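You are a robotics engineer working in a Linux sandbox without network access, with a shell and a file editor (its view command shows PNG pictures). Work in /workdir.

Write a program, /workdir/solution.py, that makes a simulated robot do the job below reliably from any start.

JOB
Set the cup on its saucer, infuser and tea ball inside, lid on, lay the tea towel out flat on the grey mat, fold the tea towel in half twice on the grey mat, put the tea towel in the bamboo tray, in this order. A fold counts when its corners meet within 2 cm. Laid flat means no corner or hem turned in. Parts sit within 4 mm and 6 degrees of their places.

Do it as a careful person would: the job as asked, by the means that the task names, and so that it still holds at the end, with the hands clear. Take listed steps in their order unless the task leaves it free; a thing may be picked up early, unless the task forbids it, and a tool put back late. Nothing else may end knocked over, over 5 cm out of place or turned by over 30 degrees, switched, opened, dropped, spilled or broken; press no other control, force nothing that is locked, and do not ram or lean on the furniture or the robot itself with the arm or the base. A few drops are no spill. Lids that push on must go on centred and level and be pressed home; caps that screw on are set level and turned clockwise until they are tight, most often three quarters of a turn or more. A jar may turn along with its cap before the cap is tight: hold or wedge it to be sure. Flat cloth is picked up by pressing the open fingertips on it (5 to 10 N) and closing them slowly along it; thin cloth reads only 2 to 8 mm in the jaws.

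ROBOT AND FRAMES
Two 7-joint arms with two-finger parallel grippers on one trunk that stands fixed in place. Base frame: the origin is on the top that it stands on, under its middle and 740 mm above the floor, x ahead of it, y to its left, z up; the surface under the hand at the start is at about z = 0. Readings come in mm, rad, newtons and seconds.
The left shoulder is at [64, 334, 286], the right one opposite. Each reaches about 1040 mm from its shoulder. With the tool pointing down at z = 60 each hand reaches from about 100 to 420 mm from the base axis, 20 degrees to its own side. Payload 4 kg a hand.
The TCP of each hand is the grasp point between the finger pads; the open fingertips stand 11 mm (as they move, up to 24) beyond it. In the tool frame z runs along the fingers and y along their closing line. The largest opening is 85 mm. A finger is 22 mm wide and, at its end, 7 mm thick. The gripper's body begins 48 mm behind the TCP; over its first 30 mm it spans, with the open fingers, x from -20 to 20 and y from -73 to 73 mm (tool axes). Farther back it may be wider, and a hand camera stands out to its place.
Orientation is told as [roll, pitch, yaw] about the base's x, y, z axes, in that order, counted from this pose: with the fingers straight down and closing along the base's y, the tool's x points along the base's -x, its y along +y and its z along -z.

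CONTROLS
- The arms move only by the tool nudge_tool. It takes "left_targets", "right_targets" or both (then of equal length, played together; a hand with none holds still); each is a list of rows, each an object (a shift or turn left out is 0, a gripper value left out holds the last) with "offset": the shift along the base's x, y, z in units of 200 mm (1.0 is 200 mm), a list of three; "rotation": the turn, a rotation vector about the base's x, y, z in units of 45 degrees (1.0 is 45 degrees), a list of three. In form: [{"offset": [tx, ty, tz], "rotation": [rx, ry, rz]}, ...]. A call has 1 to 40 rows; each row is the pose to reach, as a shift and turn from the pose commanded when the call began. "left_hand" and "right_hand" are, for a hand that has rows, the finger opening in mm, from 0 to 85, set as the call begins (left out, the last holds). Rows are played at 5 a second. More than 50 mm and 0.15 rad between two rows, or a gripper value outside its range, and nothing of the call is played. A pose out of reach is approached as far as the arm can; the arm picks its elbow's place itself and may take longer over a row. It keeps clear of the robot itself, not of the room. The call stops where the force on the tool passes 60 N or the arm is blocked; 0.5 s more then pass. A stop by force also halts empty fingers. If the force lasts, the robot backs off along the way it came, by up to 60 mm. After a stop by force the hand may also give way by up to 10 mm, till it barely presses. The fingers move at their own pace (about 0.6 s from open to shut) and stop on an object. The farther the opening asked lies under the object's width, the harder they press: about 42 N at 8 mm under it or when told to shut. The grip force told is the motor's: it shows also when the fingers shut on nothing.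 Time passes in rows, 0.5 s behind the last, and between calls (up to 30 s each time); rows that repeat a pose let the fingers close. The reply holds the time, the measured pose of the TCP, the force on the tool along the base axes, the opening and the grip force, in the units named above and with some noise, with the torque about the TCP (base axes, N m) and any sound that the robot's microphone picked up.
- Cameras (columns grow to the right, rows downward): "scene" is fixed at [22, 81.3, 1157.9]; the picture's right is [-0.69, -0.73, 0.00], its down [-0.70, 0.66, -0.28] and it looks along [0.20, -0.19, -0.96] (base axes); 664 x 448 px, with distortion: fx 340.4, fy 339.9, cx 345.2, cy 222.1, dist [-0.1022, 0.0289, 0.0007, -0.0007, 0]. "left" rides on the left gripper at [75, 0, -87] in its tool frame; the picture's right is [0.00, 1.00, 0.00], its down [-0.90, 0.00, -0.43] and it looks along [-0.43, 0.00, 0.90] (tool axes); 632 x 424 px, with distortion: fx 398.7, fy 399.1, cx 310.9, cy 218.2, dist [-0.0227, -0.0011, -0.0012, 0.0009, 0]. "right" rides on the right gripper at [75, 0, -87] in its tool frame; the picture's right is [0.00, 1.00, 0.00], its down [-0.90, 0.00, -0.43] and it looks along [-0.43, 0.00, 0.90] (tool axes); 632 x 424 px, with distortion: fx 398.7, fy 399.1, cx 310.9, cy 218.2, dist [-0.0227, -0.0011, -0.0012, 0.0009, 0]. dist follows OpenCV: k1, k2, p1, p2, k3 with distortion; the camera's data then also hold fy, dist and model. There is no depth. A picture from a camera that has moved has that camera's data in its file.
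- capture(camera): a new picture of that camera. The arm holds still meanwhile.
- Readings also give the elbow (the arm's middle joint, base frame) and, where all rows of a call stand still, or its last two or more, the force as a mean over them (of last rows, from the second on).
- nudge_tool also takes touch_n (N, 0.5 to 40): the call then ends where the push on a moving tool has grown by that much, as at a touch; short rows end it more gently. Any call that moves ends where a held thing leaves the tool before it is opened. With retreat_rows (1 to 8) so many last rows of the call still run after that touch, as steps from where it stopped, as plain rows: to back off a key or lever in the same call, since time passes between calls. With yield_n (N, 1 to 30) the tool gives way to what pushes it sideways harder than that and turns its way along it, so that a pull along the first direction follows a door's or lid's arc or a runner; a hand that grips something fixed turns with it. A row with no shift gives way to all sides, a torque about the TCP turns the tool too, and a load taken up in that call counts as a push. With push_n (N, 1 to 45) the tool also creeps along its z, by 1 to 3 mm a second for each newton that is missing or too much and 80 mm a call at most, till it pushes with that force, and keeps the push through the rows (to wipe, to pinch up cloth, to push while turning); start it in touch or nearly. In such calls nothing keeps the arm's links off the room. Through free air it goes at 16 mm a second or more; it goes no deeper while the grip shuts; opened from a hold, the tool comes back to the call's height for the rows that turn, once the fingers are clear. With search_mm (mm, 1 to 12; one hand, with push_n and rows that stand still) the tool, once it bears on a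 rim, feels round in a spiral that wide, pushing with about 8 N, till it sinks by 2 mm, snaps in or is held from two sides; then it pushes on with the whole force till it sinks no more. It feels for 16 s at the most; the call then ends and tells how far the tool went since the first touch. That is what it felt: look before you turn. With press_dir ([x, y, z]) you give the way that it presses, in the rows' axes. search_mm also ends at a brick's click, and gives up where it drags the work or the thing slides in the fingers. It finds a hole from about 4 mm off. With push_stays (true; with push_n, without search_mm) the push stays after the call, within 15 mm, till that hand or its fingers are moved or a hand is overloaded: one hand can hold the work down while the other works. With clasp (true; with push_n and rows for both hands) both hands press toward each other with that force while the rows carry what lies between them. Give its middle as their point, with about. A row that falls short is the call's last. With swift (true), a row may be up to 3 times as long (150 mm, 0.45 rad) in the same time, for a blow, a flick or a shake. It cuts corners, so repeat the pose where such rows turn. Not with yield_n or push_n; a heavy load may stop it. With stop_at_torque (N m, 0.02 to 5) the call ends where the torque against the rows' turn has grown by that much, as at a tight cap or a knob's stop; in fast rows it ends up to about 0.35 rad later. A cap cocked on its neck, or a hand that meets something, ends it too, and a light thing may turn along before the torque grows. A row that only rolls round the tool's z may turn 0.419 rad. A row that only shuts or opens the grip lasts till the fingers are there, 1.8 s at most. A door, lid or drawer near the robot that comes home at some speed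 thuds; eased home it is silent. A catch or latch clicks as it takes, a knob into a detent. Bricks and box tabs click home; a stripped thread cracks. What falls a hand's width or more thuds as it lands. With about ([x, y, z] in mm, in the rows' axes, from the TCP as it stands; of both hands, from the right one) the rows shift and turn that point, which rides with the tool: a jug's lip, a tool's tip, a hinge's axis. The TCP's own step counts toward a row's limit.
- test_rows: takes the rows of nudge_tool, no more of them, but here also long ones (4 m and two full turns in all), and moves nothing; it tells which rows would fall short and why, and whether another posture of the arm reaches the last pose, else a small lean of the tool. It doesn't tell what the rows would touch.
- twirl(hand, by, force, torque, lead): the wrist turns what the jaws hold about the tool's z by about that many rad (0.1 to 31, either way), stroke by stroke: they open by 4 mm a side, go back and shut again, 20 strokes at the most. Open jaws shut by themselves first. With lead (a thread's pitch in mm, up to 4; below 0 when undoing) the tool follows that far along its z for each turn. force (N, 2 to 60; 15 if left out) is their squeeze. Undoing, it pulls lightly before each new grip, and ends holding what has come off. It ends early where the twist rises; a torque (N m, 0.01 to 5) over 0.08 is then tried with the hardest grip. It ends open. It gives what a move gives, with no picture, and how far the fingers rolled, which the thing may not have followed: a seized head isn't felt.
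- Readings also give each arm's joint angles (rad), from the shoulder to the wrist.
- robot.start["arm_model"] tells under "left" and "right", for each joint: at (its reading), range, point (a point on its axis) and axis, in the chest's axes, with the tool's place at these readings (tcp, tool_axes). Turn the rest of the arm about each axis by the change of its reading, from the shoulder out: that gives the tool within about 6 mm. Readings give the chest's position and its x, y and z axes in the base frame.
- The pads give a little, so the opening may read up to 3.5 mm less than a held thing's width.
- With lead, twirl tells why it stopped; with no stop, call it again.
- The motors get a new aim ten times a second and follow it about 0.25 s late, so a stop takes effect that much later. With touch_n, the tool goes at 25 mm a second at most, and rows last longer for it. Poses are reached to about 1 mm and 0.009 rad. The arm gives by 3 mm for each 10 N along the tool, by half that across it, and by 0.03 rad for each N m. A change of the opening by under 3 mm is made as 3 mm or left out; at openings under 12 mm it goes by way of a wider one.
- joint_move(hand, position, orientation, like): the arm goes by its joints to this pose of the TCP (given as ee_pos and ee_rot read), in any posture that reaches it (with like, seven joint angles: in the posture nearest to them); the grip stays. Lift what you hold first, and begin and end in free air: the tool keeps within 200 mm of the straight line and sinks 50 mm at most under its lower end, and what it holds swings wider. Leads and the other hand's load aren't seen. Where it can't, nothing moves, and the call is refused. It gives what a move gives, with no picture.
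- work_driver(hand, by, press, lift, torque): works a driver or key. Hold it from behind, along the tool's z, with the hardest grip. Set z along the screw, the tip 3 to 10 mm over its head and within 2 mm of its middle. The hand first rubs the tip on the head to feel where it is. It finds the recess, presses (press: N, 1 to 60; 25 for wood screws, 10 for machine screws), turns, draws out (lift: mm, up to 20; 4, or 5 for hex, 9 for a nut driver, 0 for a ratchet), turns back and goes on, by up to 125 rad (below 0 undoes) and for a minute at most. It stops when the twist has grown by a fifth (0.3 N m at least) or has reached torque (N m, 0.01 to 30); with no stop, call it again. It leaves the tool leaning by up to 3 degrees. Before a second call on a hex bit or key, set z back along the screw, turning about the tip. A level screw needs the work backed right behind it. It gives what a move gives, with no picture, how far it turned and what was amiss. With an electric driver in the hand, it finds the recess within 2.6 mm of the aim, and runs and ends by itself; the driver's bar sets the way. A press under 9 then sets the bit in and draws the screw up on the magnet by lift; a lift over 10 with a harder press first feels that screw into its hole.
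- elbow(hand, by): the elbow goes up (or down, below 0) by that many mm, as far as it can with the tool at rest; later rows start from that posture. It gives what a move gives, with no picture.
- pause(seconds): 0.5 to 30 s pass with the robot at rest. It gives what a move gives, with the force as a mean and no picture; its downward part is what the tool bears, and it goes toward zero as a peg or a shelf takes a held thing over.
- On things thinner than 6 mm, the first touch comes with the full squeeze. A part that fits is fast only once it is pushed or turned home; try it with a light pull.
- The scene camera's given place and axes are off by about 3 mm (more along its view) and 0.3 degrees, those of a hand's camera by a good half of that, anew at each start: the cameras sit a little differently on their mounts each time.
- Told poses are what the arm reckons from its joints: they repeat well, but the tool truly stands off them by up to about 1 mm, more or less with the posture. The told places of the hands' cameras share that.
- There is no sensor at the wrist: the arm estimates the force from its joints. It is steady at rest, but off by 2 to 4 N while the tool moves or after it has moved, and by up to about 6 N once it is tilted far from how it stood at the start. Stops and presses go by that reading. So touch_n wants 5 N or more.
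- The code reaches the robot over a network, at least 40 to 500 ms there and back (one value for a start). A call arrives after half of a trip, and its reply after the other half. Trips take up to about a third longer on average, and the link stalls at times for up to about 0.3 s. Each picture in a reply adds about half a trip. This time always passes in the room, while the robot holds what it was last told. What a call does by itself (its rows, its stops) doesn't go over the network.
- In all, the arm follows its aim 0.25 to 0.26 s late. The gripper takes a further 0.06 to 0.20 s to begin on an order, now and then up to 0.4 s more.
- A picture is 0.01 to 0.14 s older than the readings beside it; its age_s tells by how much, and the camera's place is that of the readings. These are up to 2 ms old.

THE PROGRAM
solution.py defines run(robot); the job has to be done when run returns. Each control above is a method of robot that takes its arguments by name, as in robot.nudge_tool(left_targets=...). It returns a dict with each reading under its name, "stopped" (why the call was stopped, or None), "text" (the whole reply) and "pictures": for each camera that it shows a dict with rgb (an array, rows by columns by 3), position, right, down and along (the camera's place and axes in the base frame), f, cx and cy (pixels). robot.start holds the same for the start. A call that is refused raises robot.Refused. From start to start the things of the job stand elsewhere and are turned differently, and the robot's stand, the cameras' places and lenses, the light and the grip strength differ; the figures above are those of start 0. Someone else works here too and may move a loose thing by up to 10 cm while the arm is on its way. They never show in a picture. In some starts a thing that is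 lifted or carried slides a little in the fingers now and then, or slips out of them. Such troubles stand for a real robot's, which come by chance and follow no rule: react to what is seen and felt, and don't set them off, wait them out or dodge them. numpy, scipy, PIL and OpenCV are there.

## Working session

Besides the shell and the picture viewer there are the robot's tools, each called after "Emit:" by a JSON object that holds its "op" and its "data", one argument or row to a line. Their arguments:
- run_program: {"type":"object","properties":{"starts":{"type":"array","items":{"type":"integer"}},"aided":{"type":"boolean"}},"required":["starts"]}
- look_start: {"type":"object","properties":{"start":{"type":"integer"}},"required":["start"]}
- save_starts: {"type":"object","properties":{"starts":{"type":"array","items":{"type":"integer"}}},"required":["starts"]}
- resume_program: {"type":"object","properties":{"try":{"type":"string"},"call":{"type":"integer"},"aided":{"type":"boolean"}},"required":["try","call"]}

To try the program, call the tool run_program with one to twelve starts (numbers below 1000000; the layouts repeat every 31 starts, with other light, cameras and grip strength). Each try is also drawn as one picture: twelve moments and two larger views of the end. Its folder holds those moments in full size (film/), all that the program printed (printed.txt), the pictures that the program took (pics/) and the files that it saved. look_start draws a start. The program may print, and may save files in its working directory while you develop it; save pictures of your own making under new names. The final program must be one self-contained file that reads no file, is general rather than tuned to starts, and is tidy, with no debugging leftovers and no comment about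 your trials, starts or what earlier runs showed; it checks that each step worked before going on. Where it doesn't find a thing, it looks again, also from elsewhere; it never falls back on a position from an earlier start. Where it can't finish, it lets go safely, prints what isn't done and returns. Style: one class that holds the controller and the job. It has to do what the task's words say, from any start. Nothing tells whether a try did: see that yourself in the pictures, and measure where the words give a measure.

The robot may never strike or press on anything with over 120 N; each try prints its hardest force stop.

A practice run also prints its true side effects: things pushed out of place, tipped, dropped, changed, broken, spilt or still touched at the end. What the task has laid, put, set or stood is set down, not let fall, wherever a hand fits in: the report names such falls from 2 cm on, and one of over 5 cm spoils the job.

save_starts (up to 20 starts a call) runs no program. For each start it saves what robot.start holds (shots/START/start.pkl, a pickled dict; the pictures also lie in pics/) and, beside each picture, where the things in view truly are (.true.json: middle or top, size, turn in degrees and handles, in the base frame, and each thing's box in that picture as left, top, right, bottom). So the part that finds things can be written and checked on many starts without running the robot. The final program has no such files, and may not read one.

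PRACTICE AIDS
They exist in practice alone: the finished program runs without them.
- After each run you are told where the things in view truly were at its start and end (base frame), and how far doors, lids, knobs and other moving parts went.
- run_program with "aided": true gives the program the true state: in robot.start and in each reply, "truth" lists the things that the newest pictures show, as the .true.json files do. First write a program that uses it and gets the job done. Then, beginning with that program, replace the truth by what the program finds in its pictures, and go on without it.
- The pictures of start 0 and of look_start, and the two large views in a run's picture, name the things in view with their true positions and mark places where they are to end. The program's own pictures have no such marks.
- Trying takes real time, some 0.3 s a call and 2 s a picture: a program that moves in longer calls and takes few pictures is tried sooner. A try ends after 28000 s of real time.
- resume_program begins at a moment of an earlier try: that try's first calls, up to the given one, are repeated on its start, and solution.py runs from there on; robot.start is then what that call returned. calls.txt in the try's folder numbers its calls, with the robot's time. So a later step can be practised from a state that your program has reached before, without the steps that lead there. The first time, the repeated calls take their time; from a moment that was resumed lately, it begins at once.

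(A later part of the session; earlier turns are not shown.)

```bash
cd /workdir/dev; cat p_head.py p_geom.py; cat harness.py; cat z1.py; cat mk.sh
```

```text
"""Assemble a tea cup on its saucer, then spread, fold and put away a tea towel.

Lengths are in mm and angles in degrees, in the robot's base frame. A hand's pose
is the vector [x, y, z, yaw, pitch, roll] of its shut fingertips: pitch leans the
fingers toward the azimuth yaw (away from the hand camera) and roll leans them
along their closing line.
"""
from itertools import permutations, product

import cv2
import numpy as np
from scipy.spatial.transform import Rotation

HANDS = ("left", "right")
OTHER = {"left": "right", "right": "left"}
UP = np.array([0.0, 0.0, 1.0])

# The robot.
TOOL_DOWN = np.diag([-1.0, 1.0, -1.0])
TIP = 24.0                      # shut fingertips beyond the TCP
WRIST = 334.0                   # wrist joint behind the fingertips
UPPER_ARM, FOREARM = 421.0, 314.0
CAMERA_PLACE = np.array([75.0, 0.0, -87.0 - TIP])
CAMERA_AXIS = np.array([-0.43, 0.0, 0.903])
OPEN = 85.0
REST = {"left": np.array([430.0, 225.0, 240.0]), "right": np.array([490.0, -535.0, 300.0])}

# Where both hands reach well, and the views that cover the table round it: hand, point, yaw, distance, pitch.
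WORK = np.array([350.0, -200.0, 0.0])
VIEWS = (("left", (350, -200, 0), 135, 570, -20), ("right", (545, -430, 0), 180, 530, -12),
         ("left", (140, 30, 20), 165, 440, -12))
ELSEWHERE = np.array([[0, 0, 0], [70, 60, 0], [40, -90, 0]])

# A hue is log(R/G), log(B/G) against the mat's grey.
GREY, BAMBOO = (0.0, 0.0), (0.12, -0.39)

# The tea set; heights count from each part's foot. An edge is a ring (radius, height, rounding), with
# the rounding negative where it faces inward. "grip" is how high the fingertips go and what width they
# meet; "seat" is what the part goes on, how high its foot then is, and how much higher is a miss.
PARTS = {
    "saucer": {"radius": 52, "height": 15, "hue": (0.33, -0.08), "bright": 0, "edges": [(50.8, 12.0, 1.0)]},
    "cup": {"radius": 30, "height": 70, "hue": (-0.15, -0.04), "bright": 1,
            "edges": [(27.7, 68.7, 2.1), (26.5, 69.3, -0.5), (19.5, 19.3, 10.0)],
            "grip": (36, 60), "seat": ("saucer", 5, 2.5)},
    "infuser": {"radius": 30, "height": 49, "hue": GREY, "bright": 1,
                "edges": [(28.5, 48.3, 1.0), (22.7, 48.4, -1.0), (19.4, 2.5, 4.0)],
                "grip": (35, 58), "seat": ("cup", 32, 4)},
    "ball": {"radius": 13, "height": 24, "hue": (-0.05, -0.32), "bright": 0, "edges": [(0.0, 12.3, 12.6)],
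             "grip": (7, 24), "seat": ("infuser", 5, None)},
    "lid": {"radius": 30, "height": 30, "hue": (-0.14, -0.02), "bright": 1, "edges": [(27.8, 9.0, 2.2)],
            "grip": (16, 16), "seat": ("infuser", 42, 4)},
}
TRAY_FLOOR = 4.0
ORDER = ("cup", "infuser", "ball", "lid")

# The towel: its sides and, as shares of a side, where the first white stripe runs and how far apart they are.
LONG, SHORT = 360.0, 300.0
STRIPE, STRIPE_PITCH = 0.08, 0.12
SURE = 0.6                      # stripe score from which a tip is taken for a corner
FLAT = 11.5                     # how far a corner or hem may fall short on a flat towel
PINCH, WIDE = 37.0, 62.0        # openings for a pinch
SLOWLY = (76, 67, 58, 49, 40, 31, 22, 14, 0)        # openings by which several layers are gathered


class Trouble(Exception):
    """A step did not work out."""


class TeaService:
    """The controller and the job."""

    def __init__(self, robot):
        self.robot = robot
        self.state = robot.start
        self.shoulder = {"left": np.array([60.0, 330.0, 286.0]), "right": np.array([60.0, -330.0, 286.0])}
        self.holding = set()
        self.grey = {}
        self.fixtures = [self.post([0, 0], 50, 160), self.post([0, 0], 25, 1000), self.post(self.shoulder["right"], 82, 700)]
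        self.feet, self.stacked = {}, []
        self.mat = self.tea_tray = self.tray = self.site = self.across = self.along = None
        self.random = np.random.default_rng(0)

    @staticmethod
    def note(trouble):
        print(f"Trying again: {trouble}.")

    # ------------------------------------------------------------------ geometry

    @staticmethod
    def azimuth(d):
        return np.degrees(np.arctan2(d[1], d[0]))

    @staticmethod
    def heading(angle):
        return np.array([np.cos(np.radians(angle)), np.sin(np.radians(angle)), 0.0])

    @staticmethod
    def wrapped(angle):
        return (angle + 180) % 360 - 180

    @staticmethod
    def unit(d):
        return d / max(np.linalg.norm(d), 1e-9)

    @staticmethod
    def cross(a, b):
        return a[..., 0] * b[..., 1] - a[..., 1] * b[..., 0]

    @staticmethod
    def gap(a, b):
        """Distance seen from above."""
        return np.hypot(a[..., 0] - b[..., 0], a[..., 1] - b[..., 1])

    @staticmethod
    def axes(pose):
        """The tool's axes, as columns."""
        turn = Rotation.from_euler("z", pose[3], degrees=True)
        lean = Rotation.from_rotvec([pose[5], -pose[4], 0.0], degrees=True)
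        return (turn * lean).as_matrix() @ TOOL_DOWN

    @staticmethod
    def fingers(pose):
        """The direction in which the fingers point, for one pose or many."""
        yaw, pitch, roll = np.radians(pose[..., 3]), np.radians(pose[..., 4]), np.radians(pose[..., 5])
        lean = np.hypot(pitch, roll)
        k = np.sinc(lean / np.pi)
        return np.stack([k * (pitch * np.cos(yaw) - roll * np.sin(yaw)),
                         k * (pitch * np.sin(yaw) + roll * np.cos(yaw)), -np.cos(lean)], -1)

    def bearing(self, hand, point):
        return self.azimuth(point[:3] - self.shoulder[hand])

    def twist(self, hand, pose):
        """Yaw counted from the arm's own direction; the wrist has its stops at 0 and 360."""
        return pose[3] - self.bearing(hand, pose)

    def make_pose(self, hand, point, yaw, pitch=0.0, roll=0.0):
        bearing = self.bearing(hand, point)
        return np.array([*point[:3], bearing + (yaw - bearing) % 360, pitch, roll])

    def in_reach(self, hand, pose):
        """Whether elbow and wrist stay inside their ranges, for one pose or many."""
        along = self.fingers(pose)
        wrist = pose[..., :3] - WRIST * along - self.shoulder[hand]
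        span, out = np.linalg.norm(wrist, axis=-1), np.hypot(wrist[..., 0], wrist[..., 1])
        bend = np.arccos(np.clip((FOREARM ** 2 + span ** 2 - UPPER_ARM ** 2) / (2 * FOREARM * span), -1, 1))
        slope = np.arctan2(wrist[..., 2], out) - bend
        outward = (wrist[..., :2] * along[..., :2]).sum(-1) / out
        straightness = outward * np.cos(slope) + along[..., 2] * np.sin(slope)
        return (span > 266) & (span < 710) & (straightness > np.cos(np.radians(108)))

    def eased(self, hand, pose):
        """The pose, turned and leaned as little as it takes to bring it into reach."""
        pose = pose.copy()
        pose[3] = self.bearing(hand, pose) + np.clip(self.twist(hand, pose), 22, 338)
        outward = self.heading(-self.twist(hand, pose))[:2]
        leans = np.arange(0, 80, 0.5)
        tries = np.tile(pose, (2 * len(leans), 1))
        tries[:, 4:] += np.stack([leans, -leans], 1).reshape(-1, 1) * outward
        return tries[np.argmax(self.in_reach(hand, tries))]

    @staticmethod
    def shifted(pose, shift):
        return pose + np.r_[shift, 0.0, 0.0, 0.0]

    # -------------------------------------------------------------------- motion

    def command(self, name, **arguments):
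        reply = getattr(self.robot, name)(**arguments)
        if "left_ee_pos" in reply:
            self.state = reply
        return reply

    def describe(self, tip, turn, rough):
        """The pose for a place and a rotation from the tool's zero, with the yaw that is nearest to a rough one."""
        x, y, z, w = turn.as_quat()
        yaw = 2 * np.degrees(np.arctan2(z, w))
        lean = (Rotation.from_euler("z", -yaw, degrees=True) * turn).as_rotvec(degrees=True)
        return np.r_[tip, rough + self.wrapped(yaw - rough), -lean[1], lean[0]]

    def pose(self, hand):
        turn = Rotation.from_euler("xyz", self.state[hand + "_ee_rot"])
        tip = np.array(self.state[hand + "_ee_pos"]) - TIP * turn.apply(UP)
        wound = np.degrees(self.state[hand + "_joint angles"][6]) * (1 if hand == "right" else -1)
        return self.describe(tip, turn, self.bearing(hand, tip) + 180 + wound)

    def width(self, hand):
        return self.state[hand + "_gripper_width"]

    def rows_through(self, paths, step, rigid):
        """Poses, one for each row and hand, that lead through the given waypoints in step."""
        rows = {hand: [self.pose(hand)] for hand in paths}
        for leg in range(max(len(path) for path in paths.values())):
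            ends = {hand: path[min(leg, len(path) - 1)] for hand, path in paths.items()}
            if not rigid:
                ends = {hand: self.eased(hand, end) for hand, end in ends.items()}
            count = 1
            while True:
                pieces, worst = {}, 0.0
                for hand, end in ends.items():
                    piece = list(np.linspace(rows[hand][-1], end, count + 1))
                    if not rigid:
                        piece[1:-1] = [self.eased(hand, pose) for pose in piece[1:-1]]
                    change = np.diff(piece, axis=0)
                    tcp = np.array(piece)[:, :3] - TIP * self.fingers(np.array(piece))
                    turn = np.hypot(np.abs(change[:, 3]), np.linalg.norm(change[:, 4:], axis=1))
                    worst = max(worst, np.linalg.norm(np.diff(tcp, axis=0), axis=1).max() / step, turn.max() / 7.8)
                    pieces[hand] = piece[1:]
                if worst <= 1:
                    break
                if count > 150:
                    raise Trouble("no smooth way for the arm")
                count = max(count + 1, int(count * min(worst, 8)))
            for hand, piece in pieces.items():
                rows[hand] += piece
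        return rows

    def move(self, paths, step=47.0, opening=None, hold=0, rigid=False, **options):
        """Lead each hand through its waypoints. Returns why the move was stopped, if it was.

        Unless rigid is set, a hand may lean a little to keep within reach.
        """
        paths = {hand: list(np.atleast_2d(path)) for hand, path in paths.items()}
        rows = {hand: poses + poses[-1:] * hold for hand, poses in self.rows_through(paths, step, rigid).items()}
        for first in range(0, max(len(poses) for poses in rows.values()) - 1, 40):
            arguments, goals = dict(options), {}
            for hand, poses in rows.items():
                frames = [self.axes(pose) for pose in poses[first:first + 41]]
                tcps = [pose[:3] - TIP * frame[:, 2] for pose, frame in zip(poses[first:], frames)]
                arguments[hand + "_targets"] = [
                    {"offset": ((tcp - tcps[0]) / 200).tolist(),
                     "rotation": (Rotation.from_matrix(frame @ frames[0].T).as_rotvec(degrees=True) / 45).tolist()}
                    for tcp, frame in zip(tcps[1:], frames[1:])]
                goals[hand] = poses[first + len(frames) - 1]
                if opening is not None:
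                    arguments[hand + "_hand"] = float(opening)
            stopped = self.command("nudge_tool", **arguments)["stopped"]
            if stopped:
                return stopped
            if "push_n" not in options and any(
                    np.linalg.norm(self.pose(hand)[:3] - goal[:3]) > 12 for hand, goal in goals.items()):
                return "fell short"
        return None

    def go(self, paths, **options):
        """A move that has to arrive."""
        stopped = self.move(paths, **options)
        if stopped:
            raise Trouble(stopped)

    def grip(self, hands, opening, **options):
        self.move({hand: self.pose(hand) for hand in hands}, opening=opening, rigid=True, **options)

    def raised(self, hand, height):
        """The hand's present pose, but at least that high."""
        pose = self.pose(hand)
        pose[2] = max(pose[2], height)
        return pose

    def straighten(self, hand):
        """Bring a wandering elbow back above the line from shoulder to wrist."""
        joints = self.state[hand + "_joint angles"]
        if abs(joints[2]) < 0.7:
            return
        pose, mirror = self.pose(hand), 1 if hand == "right" else -1
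        like = [mirror * np.radians(self.bearing(hand, pose)), 0.45, 0.0, 1.35, 0.0, 1.35,
                mirror * np.radians(self.twist(hand, pose) - 180)]
        try:
            self.command("joint_move", hand=hand, position=self.state[hand + "_ee_pos"],
                         orientation=self.state[hand + "_ee_rot"], like=like)
        except self.robot.Refused:
            self.command("elbow", hand=hand, by=200)

    # ------------------------------------------------------------- keeping clear

    def hand_shape(self, pose, opening):
        """Centres and radii of balls that cover the fingers, the camera and the wrist."""
        half = opening / 2
        paired = ((0, half + 3, -12, 12), (0, half + 8, -34, 14), (0, half / 2 + 34, -64, 21),
                  (0, 42, -98, 30), (78, 30, -115, 28))
        balls = np.array([[x, side * y, z, radius] for x, y, z, radius in paired for side in (1, -1)]
                         + [[0, 0, -back, 48] for back in (160, 220, 280, WRIST)])
        return pose[:3] + balls[:, :3] @ self.axes(pose).T, balls[:, 3]

    def outside(self, thing, points):
        """How far points lie outside a thing's footprint, a rectangle with rounded corners."""
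        offset = points - thing["centre"]
        local = np.stack([offset @ self.heading(thing["yaw"] + turn) for turn in (0, 90)], -1)
        excess = np.abs(local) - thing["half"] + thing["rounding"]
        return np.linalg.norm(np.maximum(excess, 0), axis=-1) + np.minimum(excess.max(-1), 0) - thing["rounding"]

    def clearance(self, pose, opening, things):
        """The least distance between a hand and any of the things; of the bamboo tray only the rim counts."""
        centres, radii = self.hand_shape(pose, opening)
        room = []
        for thing in things:
            beside = self.outside(thing, centres)
            beside = np.maximum(beside, -beside - 8 if thing is self.tray else 0)
            room.append(np.hypot(np.maximum(beside, 0), np.maximum(centres[:, 2] - thing["top"], 0)) - radii)
        return np.min(room)

    def between_hands(self, poses, opening):
        (first, radii), (second, others) = (self.hand_shape(pose, opening) for pose in poses)
        return (np.linalg.norm(first[:, None] - second, axis=-1) - radii[:, None] - others).min()

    def cleared(self, hand, pose, opening):
        """The pose, leaned as little as it takes to keep the hand off the things around."""
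        for lean in range(0, 36, 7):
            tries = [pose + np.r_[0, 0, 0, 0, lean * self.heading(way)[:2]] for way in range(0, 360, 45)]
            room = [self.clearance(one, opening, self.obstacles()) if self.in_reach(hand, one) else -1 for one in tries]
            if max(room) > 3:
                return tries[np.argmax(room)]
        return pose

    @staticmethod
    def block(centre, yaw, half, rounding, top):
        return {"centre": np.r_[centre[:2], 0.0], "yaw": yaw, "half": np.array(half), "rounding": rounding, "top": top}

    def post(self, centre, radius, top):
        return self.block(centre, 0.0, radius, radius, top)

    def obstacles(self, but=None):
        """What the hands have to keep off, as far as it has been seen."""
        parts = [self.post(foot, PARTS[name]["radius"], foot[2] + PARTS[name]["height"])
                 for name, foot in self.feet.items() if name != but]
        return self.fixtures + parts + [tray for tray in (self.tea_tray, self.tray) if tray]

    def rest_pose(self, hand):
        """Where a hand waits, out of the other's way and sight."""
        return self.make_pose(hand, REST[hand], self.bearing(hand, REST[hand]) + 180)

    def way_up(self, hand):
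        """A pose above the hand's present one; the left hand also draws away from the right arm's base."""
        away = self.pose(hand)[:3] - self.shoulder["right"]
        room = max(0, 220 - np.hypot(*away[:2])) if hand == "left" else 0
        return self.shifted(self.raised(hand, 160), room * self.unit(away * [1, 1, 0]))

    def retire(self, hand):
        return [self.way_up(hand), self.rest_pose(hand)]

    # ------------------------------------------------------------------- cameras

    def capture(self, camera):
        """A new picture, with a mask of what it shows of the room: all but the fingers."""
        picture = dict(self.command("capture", camera=camera)["pictures"][camera])
        picture["seen"] = np.pad(np.ones(np.array(picture["rgb"].shape[:2]) - 4, np.float32), 2)
        if camera in HANDS:
            pose, inner = self.pose(camera), self.width(camera) / 2 - 1
            tips = -13 * (self.width(camera) / OPEN) ** 3 + 2
            finger = np.array([[x, y, z] for x in (-13, 13)
                               for y, z in ((inner, tips), (inner + 11, tips), (inner, -65), (inner + 55, -65))])
            for side in (1, -1):
                outline = self.project(picture, pose[:3] + (finger * [1, side, 1]) @ self.axes(pose).T)
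                cv2.fillConvexPoly(picture["seen"], cv2.convexHull(outline.astype(np.int32)), 0)
        red, green, blue = cv2.split(np.log(cv2.GaussianBlur(picture["rgb"].astype(np.float32), (0, 0), 0.7) + 8))
        picture["tones"] = cv2.merge([red - green, blue - green, green])
        if camera not in self.grey:
            tones, seen, _ = self.top_view(picture, "tones", WORK, 180, 3)
            self.grey[camera] = np.median(tones[seen], 0)
        picture["grey"] = self.grey[camera]
        picture["tones"] -= picture["grey"]
        return picture

    @staticmethod
    def project(picture, points):
        """Pixel places of points of the base frame."""
        ray = points - picture["position"]
        depth = np.maximum(ray @ picture["along"], 1e-3)
        x = np.clip(ray @ picture["right"] / depth, -1.5, 1.5)
        y = np.clip(ray @ picture["down"] / depth, -1.5, 1.5)
        k1, k2, p1, p2, k3 = picture.get("dist", np.zeros(5))
        r2 = x * x + y * y
        radial = 1 + r2 * (k1 + r2 * (k2 + r2 * k3))
        column = picture["f"] * (x * radial + 2 * p1 * x * y + p2 * (r2 + 2 * x * x)) + picture["cx"]
        row = picture.get("fy", picture["f"]) * (y * radial + p1 * (r2 + 2 * y * y) + 2 * p2 * x * y) + picture["cy"]
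        return np.stack([column, row], -1)

    @staticmethod
    def sample(image, places):
        places = places.astype(np.float32)
        return cv2.remap(image, places[..., 0], places[..., 1], cv2.INTER_LINEAR)

    def top_view(self, picture, layer, centre, half, scale=1.0):
        """The level plane through centre, as seen from above, and which part of it the picture shows.

        Returns the image, the mask and the place of the image's first pixel; columns run along x
        and rows along y, scale mm each.
        """
        origin = np.asarray(centre, float) - [half, half, 0]
        count = int(2 * half / scale)
        x, y = np.meshgrid(*[np.arange(0, count + 4, 4) * scale] * 2)
        coarse = self.project(picture, origin + np.stack([x, y, 0 * x], -1)).astype(np.float32)
        pixels = self.sample(coarse, np.stack(np.meshgrid(*[np.arange(count) / 4] * 2), -1))
        return self.sample(picture[layer], pixels), self.sample(picture["seen"], pixels) > 0.5, origin

    def view_pose(self, hand, point, yaw, distance, pitch):
        """A pose from which the point shows in the middle of the picture's unhidden part."""
        pose = self.make_pose(hand, point, yaw, pitch)
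        sight = self.unit(CAMERA_AXIS + [0.06, 0.0, 0.03])
        for _ in range(8):
            pose[:3] = point - self.axes(pose) @ (CAMERA_PLACE + distance * sight)
            pose = self.eased(hand, pose)
        return pose

    def look(self, hand, point, yaw, distance, pitch=-12):
        """A picture of the point from one hand, while the other hand waits or keeps its hold."""
        goals = {hand: self.view_pose(hand, point, yaw, distance, pitch)}
        if OTHER[hand] not in self.holding:
            goals[OTHER[hand]] = self.rest_pose(OTHER[hand])
        if min(self.pose(free)[2] for free in goals) < 150:
            self.move({free: self.way_up(free) for free in goals})
        self.move(goals, opening=OPEN)
        return self.capture(hand)


import time, os, pickle, traceback
np.set_printoptions(suppress=True, precision=1, linewidth=200)
_LOG = open('log.txt', 'w')
def log(*a): print(*a, file=_LOG, flush=True)
_Q = np.sqrt(.5)
def UV(p): return np.array([_Q*(p[0]-p[1]), _Q*(p[0]+p[1]), p[2]])
def WW(u, v, z=0): return np.array([_Q*(u+v), _Q*(v-u), z])
class Dev(TeaService):
    def __init__(s, robot):
        s.n = 0; s.tr = robot.start.get('truth'); s.k = 0; s.things = {}; s.T0=time.time()
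        s.note_truth(robot.start)
        super().__init__(robot)
        if 'left_ee_pos' not in s.state: s.command('pause', seconds=.5)
    def note_truth(s, r):
        for x in r.get('truth') or []: s.things[x['name']] = x
    def command(s, name, **k):
        t = time.time(); r = super().command(name, **k); s.n += 1; s.note_truth(r)
        if name == 'capture':
            x = s.things.get('tea towel')
            log(f'#{s.n} cap', k['camera'], *([[UV(c).round().astype(int).tolist() for c in x['own_corners']], x['lies_open'], x['top_z']] if x and r.get('truth') else []))
        else:
            ex = [l[:90] for l in r['text'].split('\n') if not l.startswith(('left', 'right', 'chest', 'time'))]
            hs = [h for h in HANDS if h+'_targets' in k or k.get('hand') == h]
            if name in ('joint_move', 'elbow'): ex.append(r[k['hand']+'_joint angles'])
            log(f"#{s.n} t={r.get('time_s')}", name if name!='nudge_tool' else '', *[f"{h[0].upper()}{UV(s.pose(h))} tw{s.twist(h,s.pose(h)):.0f} {s.pose(h)[4:].round()} w{s.width(h)} F{np.array(r[h+'_wrist_force']).round().astype(int)}" +(f" E{UV(r['right_elbow']).round()}" if h=='right' else '') for h in hs], *ex)
        return r
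    def move(s, *a, **k):
        r = super().move(*a, **k)
        if r == 'fell short': log('   FELL SHORT', {h: UV(np.atleast_2d(p)[-1]) for h, p in a[0].items()}, {h: s.state[h+'_joint angles'] for h in a[0]})
        return r
    def see_towel(s, picture, around, *a, **k):
        t = super().see_towel(picture, around, *a, **k); s.k += 1
        if t:
            im, seen, org = s.top_view(picture, "rgb", [t['centre'][0], t['centre'][1], 2], 270)
            im = im[:, :, ::-1].copy(); im[~seen] //= 2
            px = lambda p: tuple((p-org)[:2].round().astype(int).tolist())
            x = s.things.get('tea towel'); cs = np.array(x['own_corners']) if x else np.zeros((0, 3))
            for c in cs: cv2.circle(im, px(c), 6, (0, 0, 255), 1)
            im = im[::-1].copy()
            for tip in t['tips']:
                q = px(tip['point']); q = (q[0], im.shape[0]-1-q[1]); cv2.circle(im, q, 2, (0, 255, 0), -1)
                if tip['odds'] > -1.2: cv2.putText(im, f"{tip['odds']:.1f}", q, 0, .6, (0, 255, 255), 2)
            cv2.imwrite(f'v{s.k:02d}_{s.n}.png', im)
            pickle.dump(dict(picture={k: v for k, v in picture.items() if k != 'tones'}, around=around, cs=cs, open=x and x['lies_open']), open(f'v{s.k:02d}_{s.n}.pkl', 'wb'))
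            log('   seen', s.k, 'whole', t['whole'], 'area %.3f' % (t['area']/LONG/SHORT), [(UV(p['point'])[:2].round().astype(int).tolist(), round(float(p['score']), 2)) for p in t['tips'] if p['score'] > .35])
        return t
    def truth_site(s):
        T = {x['name']: x for x in pickle.load(open('/workdir/dev/truths.pkl', 'rb'))[int(os.getcwd().split('start')[-1]) % 31]}
        s.across = s.heading(-45); s.along = s.heading(45)
        s.mat = s.block(T['grey mat']['top'], 135, (430, 270), 0, 0)
        s.tray = s.block(T['bamboo tray']['centre'], T['bamboo tray']['yaw'], (120, 120), 18, 28)
        c = np.mean([T[n]['centre'] for n in ('tall tea cup', 'tea ball')], 0); sa = np.array(T['wooden saucer']['centre'])
        lo = max(UV(sa)[0]+52, UV(c)[0]+115); hi = UV(s.tray['centre'])[0]-124
        s.site = WW((lo+hi)/2, UV(s.mat['centre'])[1]+270-196); log('site', UV(s.site))
        s.tea_tray = s.block(c, T['tall tea cup']['yaw'], (100, 100), 10, 14); s.feet = {'saucer': sa*[1,1,0], 'lid': np.r_[sa[:2], 79]}
        s.mat_edge = (s.mat['centre']-s.site)@s.along+270; s.edge = s.mat_edge+21; s.free_side = (s.tea_tray['centre']-s.site)@s.across+110
        import json; s.grey = s.grey or {}
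    def check_fold(s, t, w):
        import sys; who = sys._getframe(1).f_code.co_name
        if t: f = s.frame(t); log('   fold size', f[3], 'fill %.3f' % (t['area']/f[3].prod()), 'at', UV(f[0]), 'az %.1f' % s.azimuth(f[1]))
        x = s.things.get('tea towel')
        if x and s.tr and t:
            c = np.array(x['own_corners'])[getattr(s, 'roles', [0,1,2,3])]; e = np.linalg.norm(c[:, None]-c[None], axis=-1)
            if who == 'fold_once': d = np.array([c[0]-c[1], c[3]-c[2]])@np.array([f[1], f[2], UP]).T; m = max(e[0, 1], e[2, 3])
            else: B = [f[1], -f[2]]; d = (c-c.mean(0)*[1,1,0])@np.array(B+[UP]).T; m = e.max()
            log('   TRUE', who, 'spread', round(m), d.T.round().astype(int).tolist(), x['lies_open'], x['top_z'])
        return super().check_fold(t, w)
    def lies_flat(s, t):
        r = super().lies_flat(t); x = s.things.get('tea towel')
        if s.state['time_s'] > getattr(s, 'LIMIT', 1e9) and not r: raise Trouble('time')
        if t['area'] > .85*LONG*SHORT:
            f = s.frame(t); c = s.corners(t); true = ''
            if x and s.tr:
                cs = np.array(x['own_corners']); k = [np.argmin(s.gap(cs, p)) for p in c]; s.roles = [k[i] for i in (3, 0, 1, 2)]
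                true = ' '.join('%d/%d' % ((p-cs[i])@s.unit(p-f[0]), cs[i][2]) for p, i in zip(c, k))
            log('   FLAT?', r, x and x['lies_open'], s.gap(c, np.roll(c, -1, 0)).round(), UV(f[0]-s.site)[:2].round(), 'az %.0f' % s.azimuth(f[1]), 'gaps', s.gap(c[:, None], t['outline']).min(1).round(), true)
        return r
    def see_part(s, picture, name, near, reach, loose=False):
        N = {'saucer':'wooden saucer','cup':'tall tea cup','infuser':'tea infuser','ball':'tea ball','lid':'tea cup lid'}
        r = super().see_part(picture, name, near, reach, loose); x = s.things.get(N[name])
        log('   see', name, reach, 'at', r[0], 'tilt %.1f match %.2f' % r[1:], 'err', x and r[0]-np.r_[x['centre'][:2], x['centre'][2]-PARTS[name]['height']/2], x and x['tilt'])
        return r
    def plan_site(s):
        super().plan_site(); log('site', UV(s.site), 'az %.1f' % s.azimuth(s.across), 'mat', UV(s.mat['centre']), 'tray', UV(s.tray['centre']), s.tray['yaw'])
    V = dict(inset=73, push=5, shift=5, hang=103); PROBE = False
    def probe(s, what):
        if s.PROBE:
            s.capture('left' if 'left' in s.holding else 'right'); x = s.things['tea towel']; print(what, s.n, *[f"{h[0]}{s.width(h)} {UV(s.pose(h)).round()}" for h in sorted(s.holding)], [UV(c).round().astype(int).tolist() for c in np.array(x['own_corners'])[getattr(s, 'roles', [0,1,2,3])]])
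    def note(s, t): log('!! trouble', t)
def traced(*names):
    for n in names:
        def wrap(f, n=n):
            def g(s, *a, **k):
                log('>>', n, *[x for x in a if isinstance(x, (str, int, float))]); r = f(s, *a, **k)
                if isinstance(r, (bool, float, np.floating, np.bool_)): log('<<', n, r)
                return r
            return g
        if hasattr(Dev, n): setattr(Dev, n, wrap(getattr(Dev, n)))
def run(robot):
    s = Dev(robot)
    try: experiment(s)
    except Exception: log(traceback.format_exc()); print('EXC', traceback.format_exc()[-300:])
    log('real', round(time.time()-s.T0))
traced('find_parts','pick_up','set_down','put_back','check_stack','line_up','drag_by_corner','stretch_and_lay','pinch','pull_taut','lay_for_next_corner','lay_by_hem','search_towel','fold_once','fold_again','lay_in_tray','second_corner','best_hem_hold','take_open_hem','catch_flap')
def experiment(s):
    n=int(os.getcwd().split('start')[-1])
    s.V=dict(s.V,**[dict(dz=17,deep=27),dict(dz=22,deep=22)][n%2]); log('>> variant',s.V['dz'])
    s.LIMIT=520; s.run(); log('DONE',s.state['time_s'])
cd /workdir/dev; cat p_head.py p_geom.py p_see.py p_tea.py p_clothvis.py p_cloth.py $(ls p_more*.py 2>/dev/null) harness.py site_truth.py $1 > ../solution.py; python3 -m py_compile ../solution.py; date
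```

```bash
cd /workdir/dev; cat p_clothvis.py; cat xlib2.py xg.py; echo ------; cat xi.py; echo -----; sed -n '/def fold_again/,/def put_towel_away/p' old/101/p_cloth.py
```

```text
    # ---------------------------------------------------------- seeing the towel

    def see_towel(self, picture, around, height=2.0):
        """Outline and corners of the towel in a picture, or None."""
        image, seen, origin = self.top_view(picture, "rgb", [around[0], around[1], height], 400)
        image = cv2.GaussianBlur(image.astype(np.float32), (0, 0), 0.8)
        hue = (np.log((image[..., 2] + 10) / (image[..., 0] + 10)) - picture["grey"] @ [-1, 1, 0]) * seen
        if (hue > 0.5).sum() < 400:
            return None
        blue = np.clip((hue - np.median(hue[hue > 0.5]) + 0.5) / 0.4, 0, 1) * seen
        mask = cv2.morphologyEx((blue > 0.35).astype(np.uint8), cv2.MORPH_OPEN, np.ones((3, 3)))
        mask = cv2.morphologyEx(mask, cv2.MORPH_CLOSE, cv2.getStructuringElement(cv2.MORPH_ELLIPSE, (15, 15)))
        ring = max(cv2.findContours(mask, cv2.RETR_EXTERNAL, cv2.CHAIN_APPROX_NONE)[0], key=cv2.contourArea)
        area = cv2.contourArea(ring, True)
        if abs(area) < 600:
            return None
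        ring = ring[::int(np.sign(area)), 0].astype(float)
        ring = np.r_[ring, ring[:1]]
        walked = np.r_[0, np.cumsum(np.linalg.norm(np.diff(ring, axis=0), axis=1))]
        ring = np.stack([np.interp(np.arange(walked[-1]), walked, ring[:, k]) for k in (0, 1)], 1)
        clear = self.sample(cv2.erode(seen.astype(np.uint8), np.ones((9, 9))), ring[None])[0] > 0
        towel = {"outline": np.c_[ring + origin[:2], np.zeros(len(ring))], "area": abs(area), "whole": clear.all(),
                 "blue": blue, "origin": origin}
        towel["centre"] = towel["outline"].mean(0)
        towel["tips"] = [self.describe_tip(towel, index) for index in self.tip_indices(towel["outline"]) if clear[index]]
        return towel

    def frame(self, towel):
        """The least rectangle round the towel: middle, axes (across and along the site) and size along them."""
        middle, size, turn = cv2.minAreaRect(towel["outline"][:, :2].astype(np.float32))
        quarters = round((self.azimuth(self.across) - turn) / 90)
        across = self.heading(turn + 90 * quarters)
        return np.r_[middle, 0.0], across, np.cross(UP, across), np.roll(size, quarters)

    def corners(self, towel):
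        """Where the middle parts of the towel's four sides would meet, anticlockwise from the near left."""
        middle, across, along, size = self.frame(towel)
        points = np.stack([(towel["outline"] - middle) @ axis for axis in (across, along)], 1)
        lines = []
        for axis, side in ((0, -1), (1, -1), (0, 1), (1, 1)):
            part = points[(side * points[:, axis] > 0) & (np.abs(points[:, 1 - axis]) < 0.36 * size[1 - axis])]
            slope, offset = np.polyfit(part[:, 1 - axis], part[:, axis], 1)
            lines.append([*np.roll([1, -slope], axis), -offset])
        meets = np.cross(lines, np.roll(lines, -1, 0))
        return middle + meets[:, :2] / meets[:, 2:] @ [across, along]

    def between_stripes(self, towel, point, along, pitch, inward):
        """The place midway between two stripes that is nearest to a point of the towel's border."""
        steps = np.linspace(-1, 1, 80, endpoint=False) * pitch
        places = point - towel["origin"] + steps[:, None, None] * along + np.arange(5, 18)[:, None] * inward
        wave = self.sample(towel["blue"], places).mean(1) @ np.exp(2j * np.pi * steps / pitch)
        return point + np.angle(wave) / (2 * np.pi) * pitch * along

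    def tip_indices(self, outline):
        """Where an anticlockwise outline, one point a mm, comes to a point."""
        ahead, behind = np.roll(outline, -20, 0) - outline, np.roll(outline, 20, 0) - outline
        angle = np.degrees(np.arctan2(self.cross(ahead, behind), (ahead * behind).sum(1))) % 360
        sharpest = np.min([np.roll(angle, k) for k in range(-10, 11)], 0)
        return np.flatnonzero((angle < 145) & (angle == sharpest))

    def describe_tip(self, towel, index):
        """A point of the outline, with a score for how well the stripes there fit a corner of the towel.

        "odds" are the log odds that it is a corner, from that score, its sharpness and how far it stands out.
        """
        outline = towel["outline"]
        sides = [self.unit(outline[(index + 20 * way) % len(outline)] - outline[index]) for way in (1, -1)]
        tip = {"index": index, "point": outline[index], "sides": sides, "score": 0.0}
        bluntness = max(np.degrees(np.arccos(sides[0] @ sides[1])) - 92, 0)
        a, b = np.meshgrid(np.arange(2.0, 46), np.arange(2.0, 42))
        stripes = np.maximum(np.clip(4.0 - np.abs(a + 0.5 - STRIPE * LONG), 0, 2),
                             np.clip(3.6 - np.abs(b + 0.5 - STRIPE * SHORT), 0, 2))
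        for span in (22, 42):
            hems = []
            for way in (1, -1):
                points = outline[(index + way * np.arange(4, span)) % len(outline)]
                middle = points.mean(0)
                along = np.linalg.svd(points - middle, full_matrices=False)[2][0]
                hems.append((middle, along * np.sign(along @ (middle - outline[index])),
                             np.abs(self.cross(points - middle, along)).max()))
            (first, ahead, bow), (second, behind, other_bow) = hems
            if self.cross(ahead, behind) < 0.88 or max(bow, other_bow) > 2.5:
                continue
            point = first + ahead * self.cross(second - first, behind) / self.cross(ahead, behind)
            if self.gap(point, outline[index]) > 6:
                continue
            for long, short in ((ahead, behind), (behind, ahead)):
                places = point - towel["origin"] + a[..., None] * long + b[..., None] * short
                white = 1 - self.sample(towel["blue"], places)
                score = np.corrcoef(white.ravel(), stripes.ravel())[0, 1] if white.std() > 0.01 else 0.0
                if score > tip["score"]:
                    tip.update(point=point, sides=[ahead, behind], score=score)
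        tip["odds"] = (8 * max(tip["score"] - 0.45, 0) - 0.05 * bluntness
                       + 0.009 * self.gap(tip["point"], towel["centre"]) - 1)
        return tip
def cs(s):
    s.capture('scene'); x=s.things['tea towel']; return [UV(c).round().astype(int).tolist() for c in x['own_corners']],x['lies_open'],x['top_z']
def variant(options):
    f='/workdir/dev/counter'; n=int(open(f).read()); open(f,'w').write(str(n+1)); v=options[n%len(options)]; print('variant',v); return v
def close(s,hand,p,yaw,d=260,pitch=-10):
    o=OTHER[hand]
    s.move({o:s.retire(o)})
    s.move({hand:[s.raised(hand,120),s.view_pose(hand,p,yaw,d,pitch)]},opening=85); s.capture(hand)

def spread3(s):
    c=np.array(s.things['tea towel']['own_corners']); d=s.gap(c[:,None],c[None]); e=np.linalg.norm(c[:,None]-c[None],axis=-1)
    return 'spread %.0f 3d %.0f'%(d[d<150].max(),e[d<150].max()),[UV(p).round().astype(int).tolist() for p in c]
def greys(s):
    s.truth_site(); s.grey={k:np.array([0.02,-0.05,4.8],np.float32) for k in ('left','right','scene')}
def experiment(s):
    greys(s); s.PROBE=True
    t=s.see_towel(s.capture('left'),s.site_point(0,85),6)
    t=s.fold_again(t); print(s.n,spread3(s),s.frame(t)[3])
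    try: s.lay_in_tray(t)
    except Trouble as e: print(e)
    print(s.n,spread3(s))
------
def fold2(s,sheet,v):
    _, across, along, _ = s.frame(sheet)
    corners, poses = s.corners(sheet), {}
    def P(k):
        s.capture('left'); c=np.array([UV(p) for p in s.things['tea towel']['own_corners']]); m=UV(s.pose('left'))[0]
        print(k,[s.width(h) for h in HANDS],'at %.0f'%m,'T',(m-c[0,0]).round(),(c[1,0]-m).round(),'B',(m-c[3,0]).round(),(c[2,0]-m).round(),'v',c[:,1].round(),s.things['tea towel']['top_z'],UV(s.pose('left')))
    for hand, side, inward, depth, pitch in zip(HANDS, (corners[2:], corners[:2]), (-along, along), v['depth'], v['pitch']):
        middle = s.between_stripes(sheet, side.mean(0), across, STRIPE_PITCH * SHORT, inward)
        poses[hand] = s.table_pose(hand, middle + depth * inward + v['shift'] * across, s.azimuth(-inward), -pitch)
    s.approach(poses, v['W'])
    def down():
        for hand, pose in poses.items():
            s.holding.add(hand)
            s.move({hand: s.shifted(pose, -25 * UP)}, step=5, rigid=True, touch_n=5)
    down(); P('down')
    s.grip(poses,0,push_n=6,hold=1); P('creased')
    for o in (16,v['W']): s.grip(poses,o,push_n=6)
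    P('undone')
    s.move({h:s.shifted(s.pose(h),12*UP) for h in poses},rigid=True); s.move({h:s.shifted(poses[h],6*UP) for h in poses},rigid=True,opening=85)
    down(); P('down')
    for opening in (76,67,58,49,40,31,22,14,0):
        s.grip(poses, opening, push_n=5)
        if opening<45: P(opening)
    middle, direction, _ = s.pair_station()
    turn = s.wrapped(s.azimuth(s.across) - s.azimuth(direction))
    poses = {hand: s.pose(hand) for hand in HANDS}
    def course(*keys):
        paths = {hand: [] for hand in HANDS}
        for (place, share, tilt), hand in product(keys, HANDS):
            motion = Rotation.from_rotvec(tilt * s.across, degrees=True) * Rotation.from_euler("z", share * turn, degrees=True)
            paths[hand].append(s.describe(place + motion.apply(poses[hand][:3] - middle), motion * Rotation.from_matrix(s.axes(poses[hand]) @ TOOL_DOWN), poses[hand][3] + share * turn))
        return paths
    above, outside = middle + 135 * UP, s.site_point(0, 265, 140)
    s.carry(course(*[(above + share * (outside - above), share, 0) for share in np.linspace(0, 1, 7)],(s.site_point(0, 265, v['hang']), 1, 0)), step=25, hold=2, rigid=True)
    s.probe("hang")
    s.carry(course(*[(s.site_point(*place), 1, tilt) for *place, tilt in ((0,160, 76, 10), (0,75, 20, 35), (0,50, 14, 40))]), step=20, rigid=True)
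    s.probe("laid")
    s.let_go(HANDS, 22)
    return s.check_fold(s.survey_towel(s.site_point(0, 90), 400, 10), (LONG / 2, SHORT / 2))
def experiment(s):
    greys(s); s.PROBE=True
    t=s.see_towel(s.capture('left'),s.site_point(0,85),6)
    v=variant([dict(W=34,shift=2,depth=(27,20),pitch=(24,14),hang=105)])
    t=fold2(s,t,v); print(s.n,spread3(s),s.frame(t)[3])
-----
    def fold_again(self, sheet):
        """Lift the folded sheet by its middle and lay the two halves down together.

        The right hand pinches the closed side and raises an arch, in which the left hand takes both layers.
        """
        _, across, along, _ = self.frame(sheet)
        spine, yaw = self.edge_middle(sheet, -along) - 2.5 * across, self.azimuth(along) + 180
        right = self.table_pose("right", spine + 8 * along, yaw, -10)
        left = self.shifted(self.table_pose("left", spine + self.V["far"] * along, yaw, 20), self.V["dz"] * UP)
        self.pinch({"right": right})
        self.carry({"right": self.shifted(right, self.V["lift"] * UP)}, step=20)
        self.probe("arch")
        self.go({"left": [self.shifted(left, 130 * UP + 70 * along), self.shifted(left, 55 * UP + 20 * along), left]}, opening=75)
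        self.holding.add("left")
        self.probe("open")
        self.grip(["left"], 0, hold=1)
        self.probe("shut")
        near = (spine - self.site) @ self.along + 8
        D, APART = self.V["deep"], self.V["apart"]

        def course(*places):
            """The left hand holds the cloth 41 mm deeper: below the right one at first, behind it at last."""
            return {"left": [np.r_[self.site_point(ahead + D * laid, near + APART, height - D * (1 - laid)), left[3], 12, roll]
                             for ahead, height, laid, roll in places],
                    "right": [np.r_[self.site_point(ahead, near, height), right[3], -10, roll]
                              for ahead, height, laid, roll in places]}

        self.carry(course(((spine - self.site) @ self.across, 160, 0, 0), (130, 158, 0, 18)), step=30, hold=3)
        self.probe("hang")
        self.carry(course((100, 118, 0, 18), (30, 105, 0, 25), (-40, 65, 0.5, 35), (-100, 20, 1, 35), (-115, 11, 1, 35)), step=20)
        self.let_go(HANDS, 20)
        return self.check_fold(self.survey_towel(self.site_point(-40, near + 90), 400, 10), (SHORT / 2, LONG / 2))

    # --------------------------------------------------- putting the towel away

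    def tray_way(self):
        """The direction from the site squarely into the bamboo tray."""
        return self.heading(self.azimuth(self.across) + (self.tray["yaw"] - self.azimuth(self.across) + 45) % 90 - 45)

    def turn_to_tray(self, stack):
        """Press the open fingertips on the folded towel and slide it round, until its first fold faces the tray."""
        middle, across, _, _ = self.frame(stack)
        pose = self.table_pose("right", middle, self.azimuth(across) + 180, 0)
        self.tray = self.find_tray([self.look("right", self.tray["centre"], pose[3] + 45, 480)]) or self.tray
        goal = self.tray["centre"] - 255 * self.tray_way()
        self.go({"right": [self.shifted(pose, 150 * UP), self.shifted(pose, 5 * UP)]})
        self.move({"right": self.shifted(pose, -25 * UP)}, step=5, rigid=True, touch_n=5)
        turned = self.pose("right") + [0, 0, 0, self.wrapped(self.azimuth(self.tray_way()) - self.azimuth(across)) + 90, 0, 0]
        self.go({"right": np.r_[goal[:2], turned[2:]]}, step=15, rigid=True, push_n=5)
        return self.check_fold(self.look_at_towel("right", goal, turned[3], 380, 10), (LONG / 2, SHORT / 2))

    def draw_into_tray(self, stack):
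        """Pinch all layers at the first fold and draw the towel low over the rim, so that they stay together."""
        _, across, along, _ = self.frame(stack)
        way = self.tray_way()
        point = self.edge_middle(stack, across) - 24 * across - 15 * along
        self.pinch({"right": self.table_pose("right", point, self.azimuth(across) - 90, 0)}, WIDE)
        middle = self.tray["centre"] - 15 * np.cross(UP, way)
        self.carry({"right": [self.make_pose("right", middle + ahead * way + height * UP, self.azimuth(way) - 90)
                              for ahead, height in ((-175, 35), (-150, 50), (-70, 50), (-10, 32), (65, 16))]}, step=15)
        self.move({"right": self.shifted(self.pose("right"), -15 * UP)}, step=4, rigid=True, touch_n=5)
        for opening in (25, 45, WIDE):
            self.grip(["right"], opening, hold=1, push_n=5)
        self.let_go(["right"], WIDE)
        stack = self.look_at_towel("right", self.tray["centre"], self.azimuth(way) - 90, 370, 14)
        if self.outside(self.tray, self.check_fold(stack, (LONG / 2, SHORT / 2))["outline"]).max() > -4:
            raise Trouble("the towel lies on the tray's rim")

    # -------------------------------------------------------------------- the job

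    def put_towel_away(self):
```

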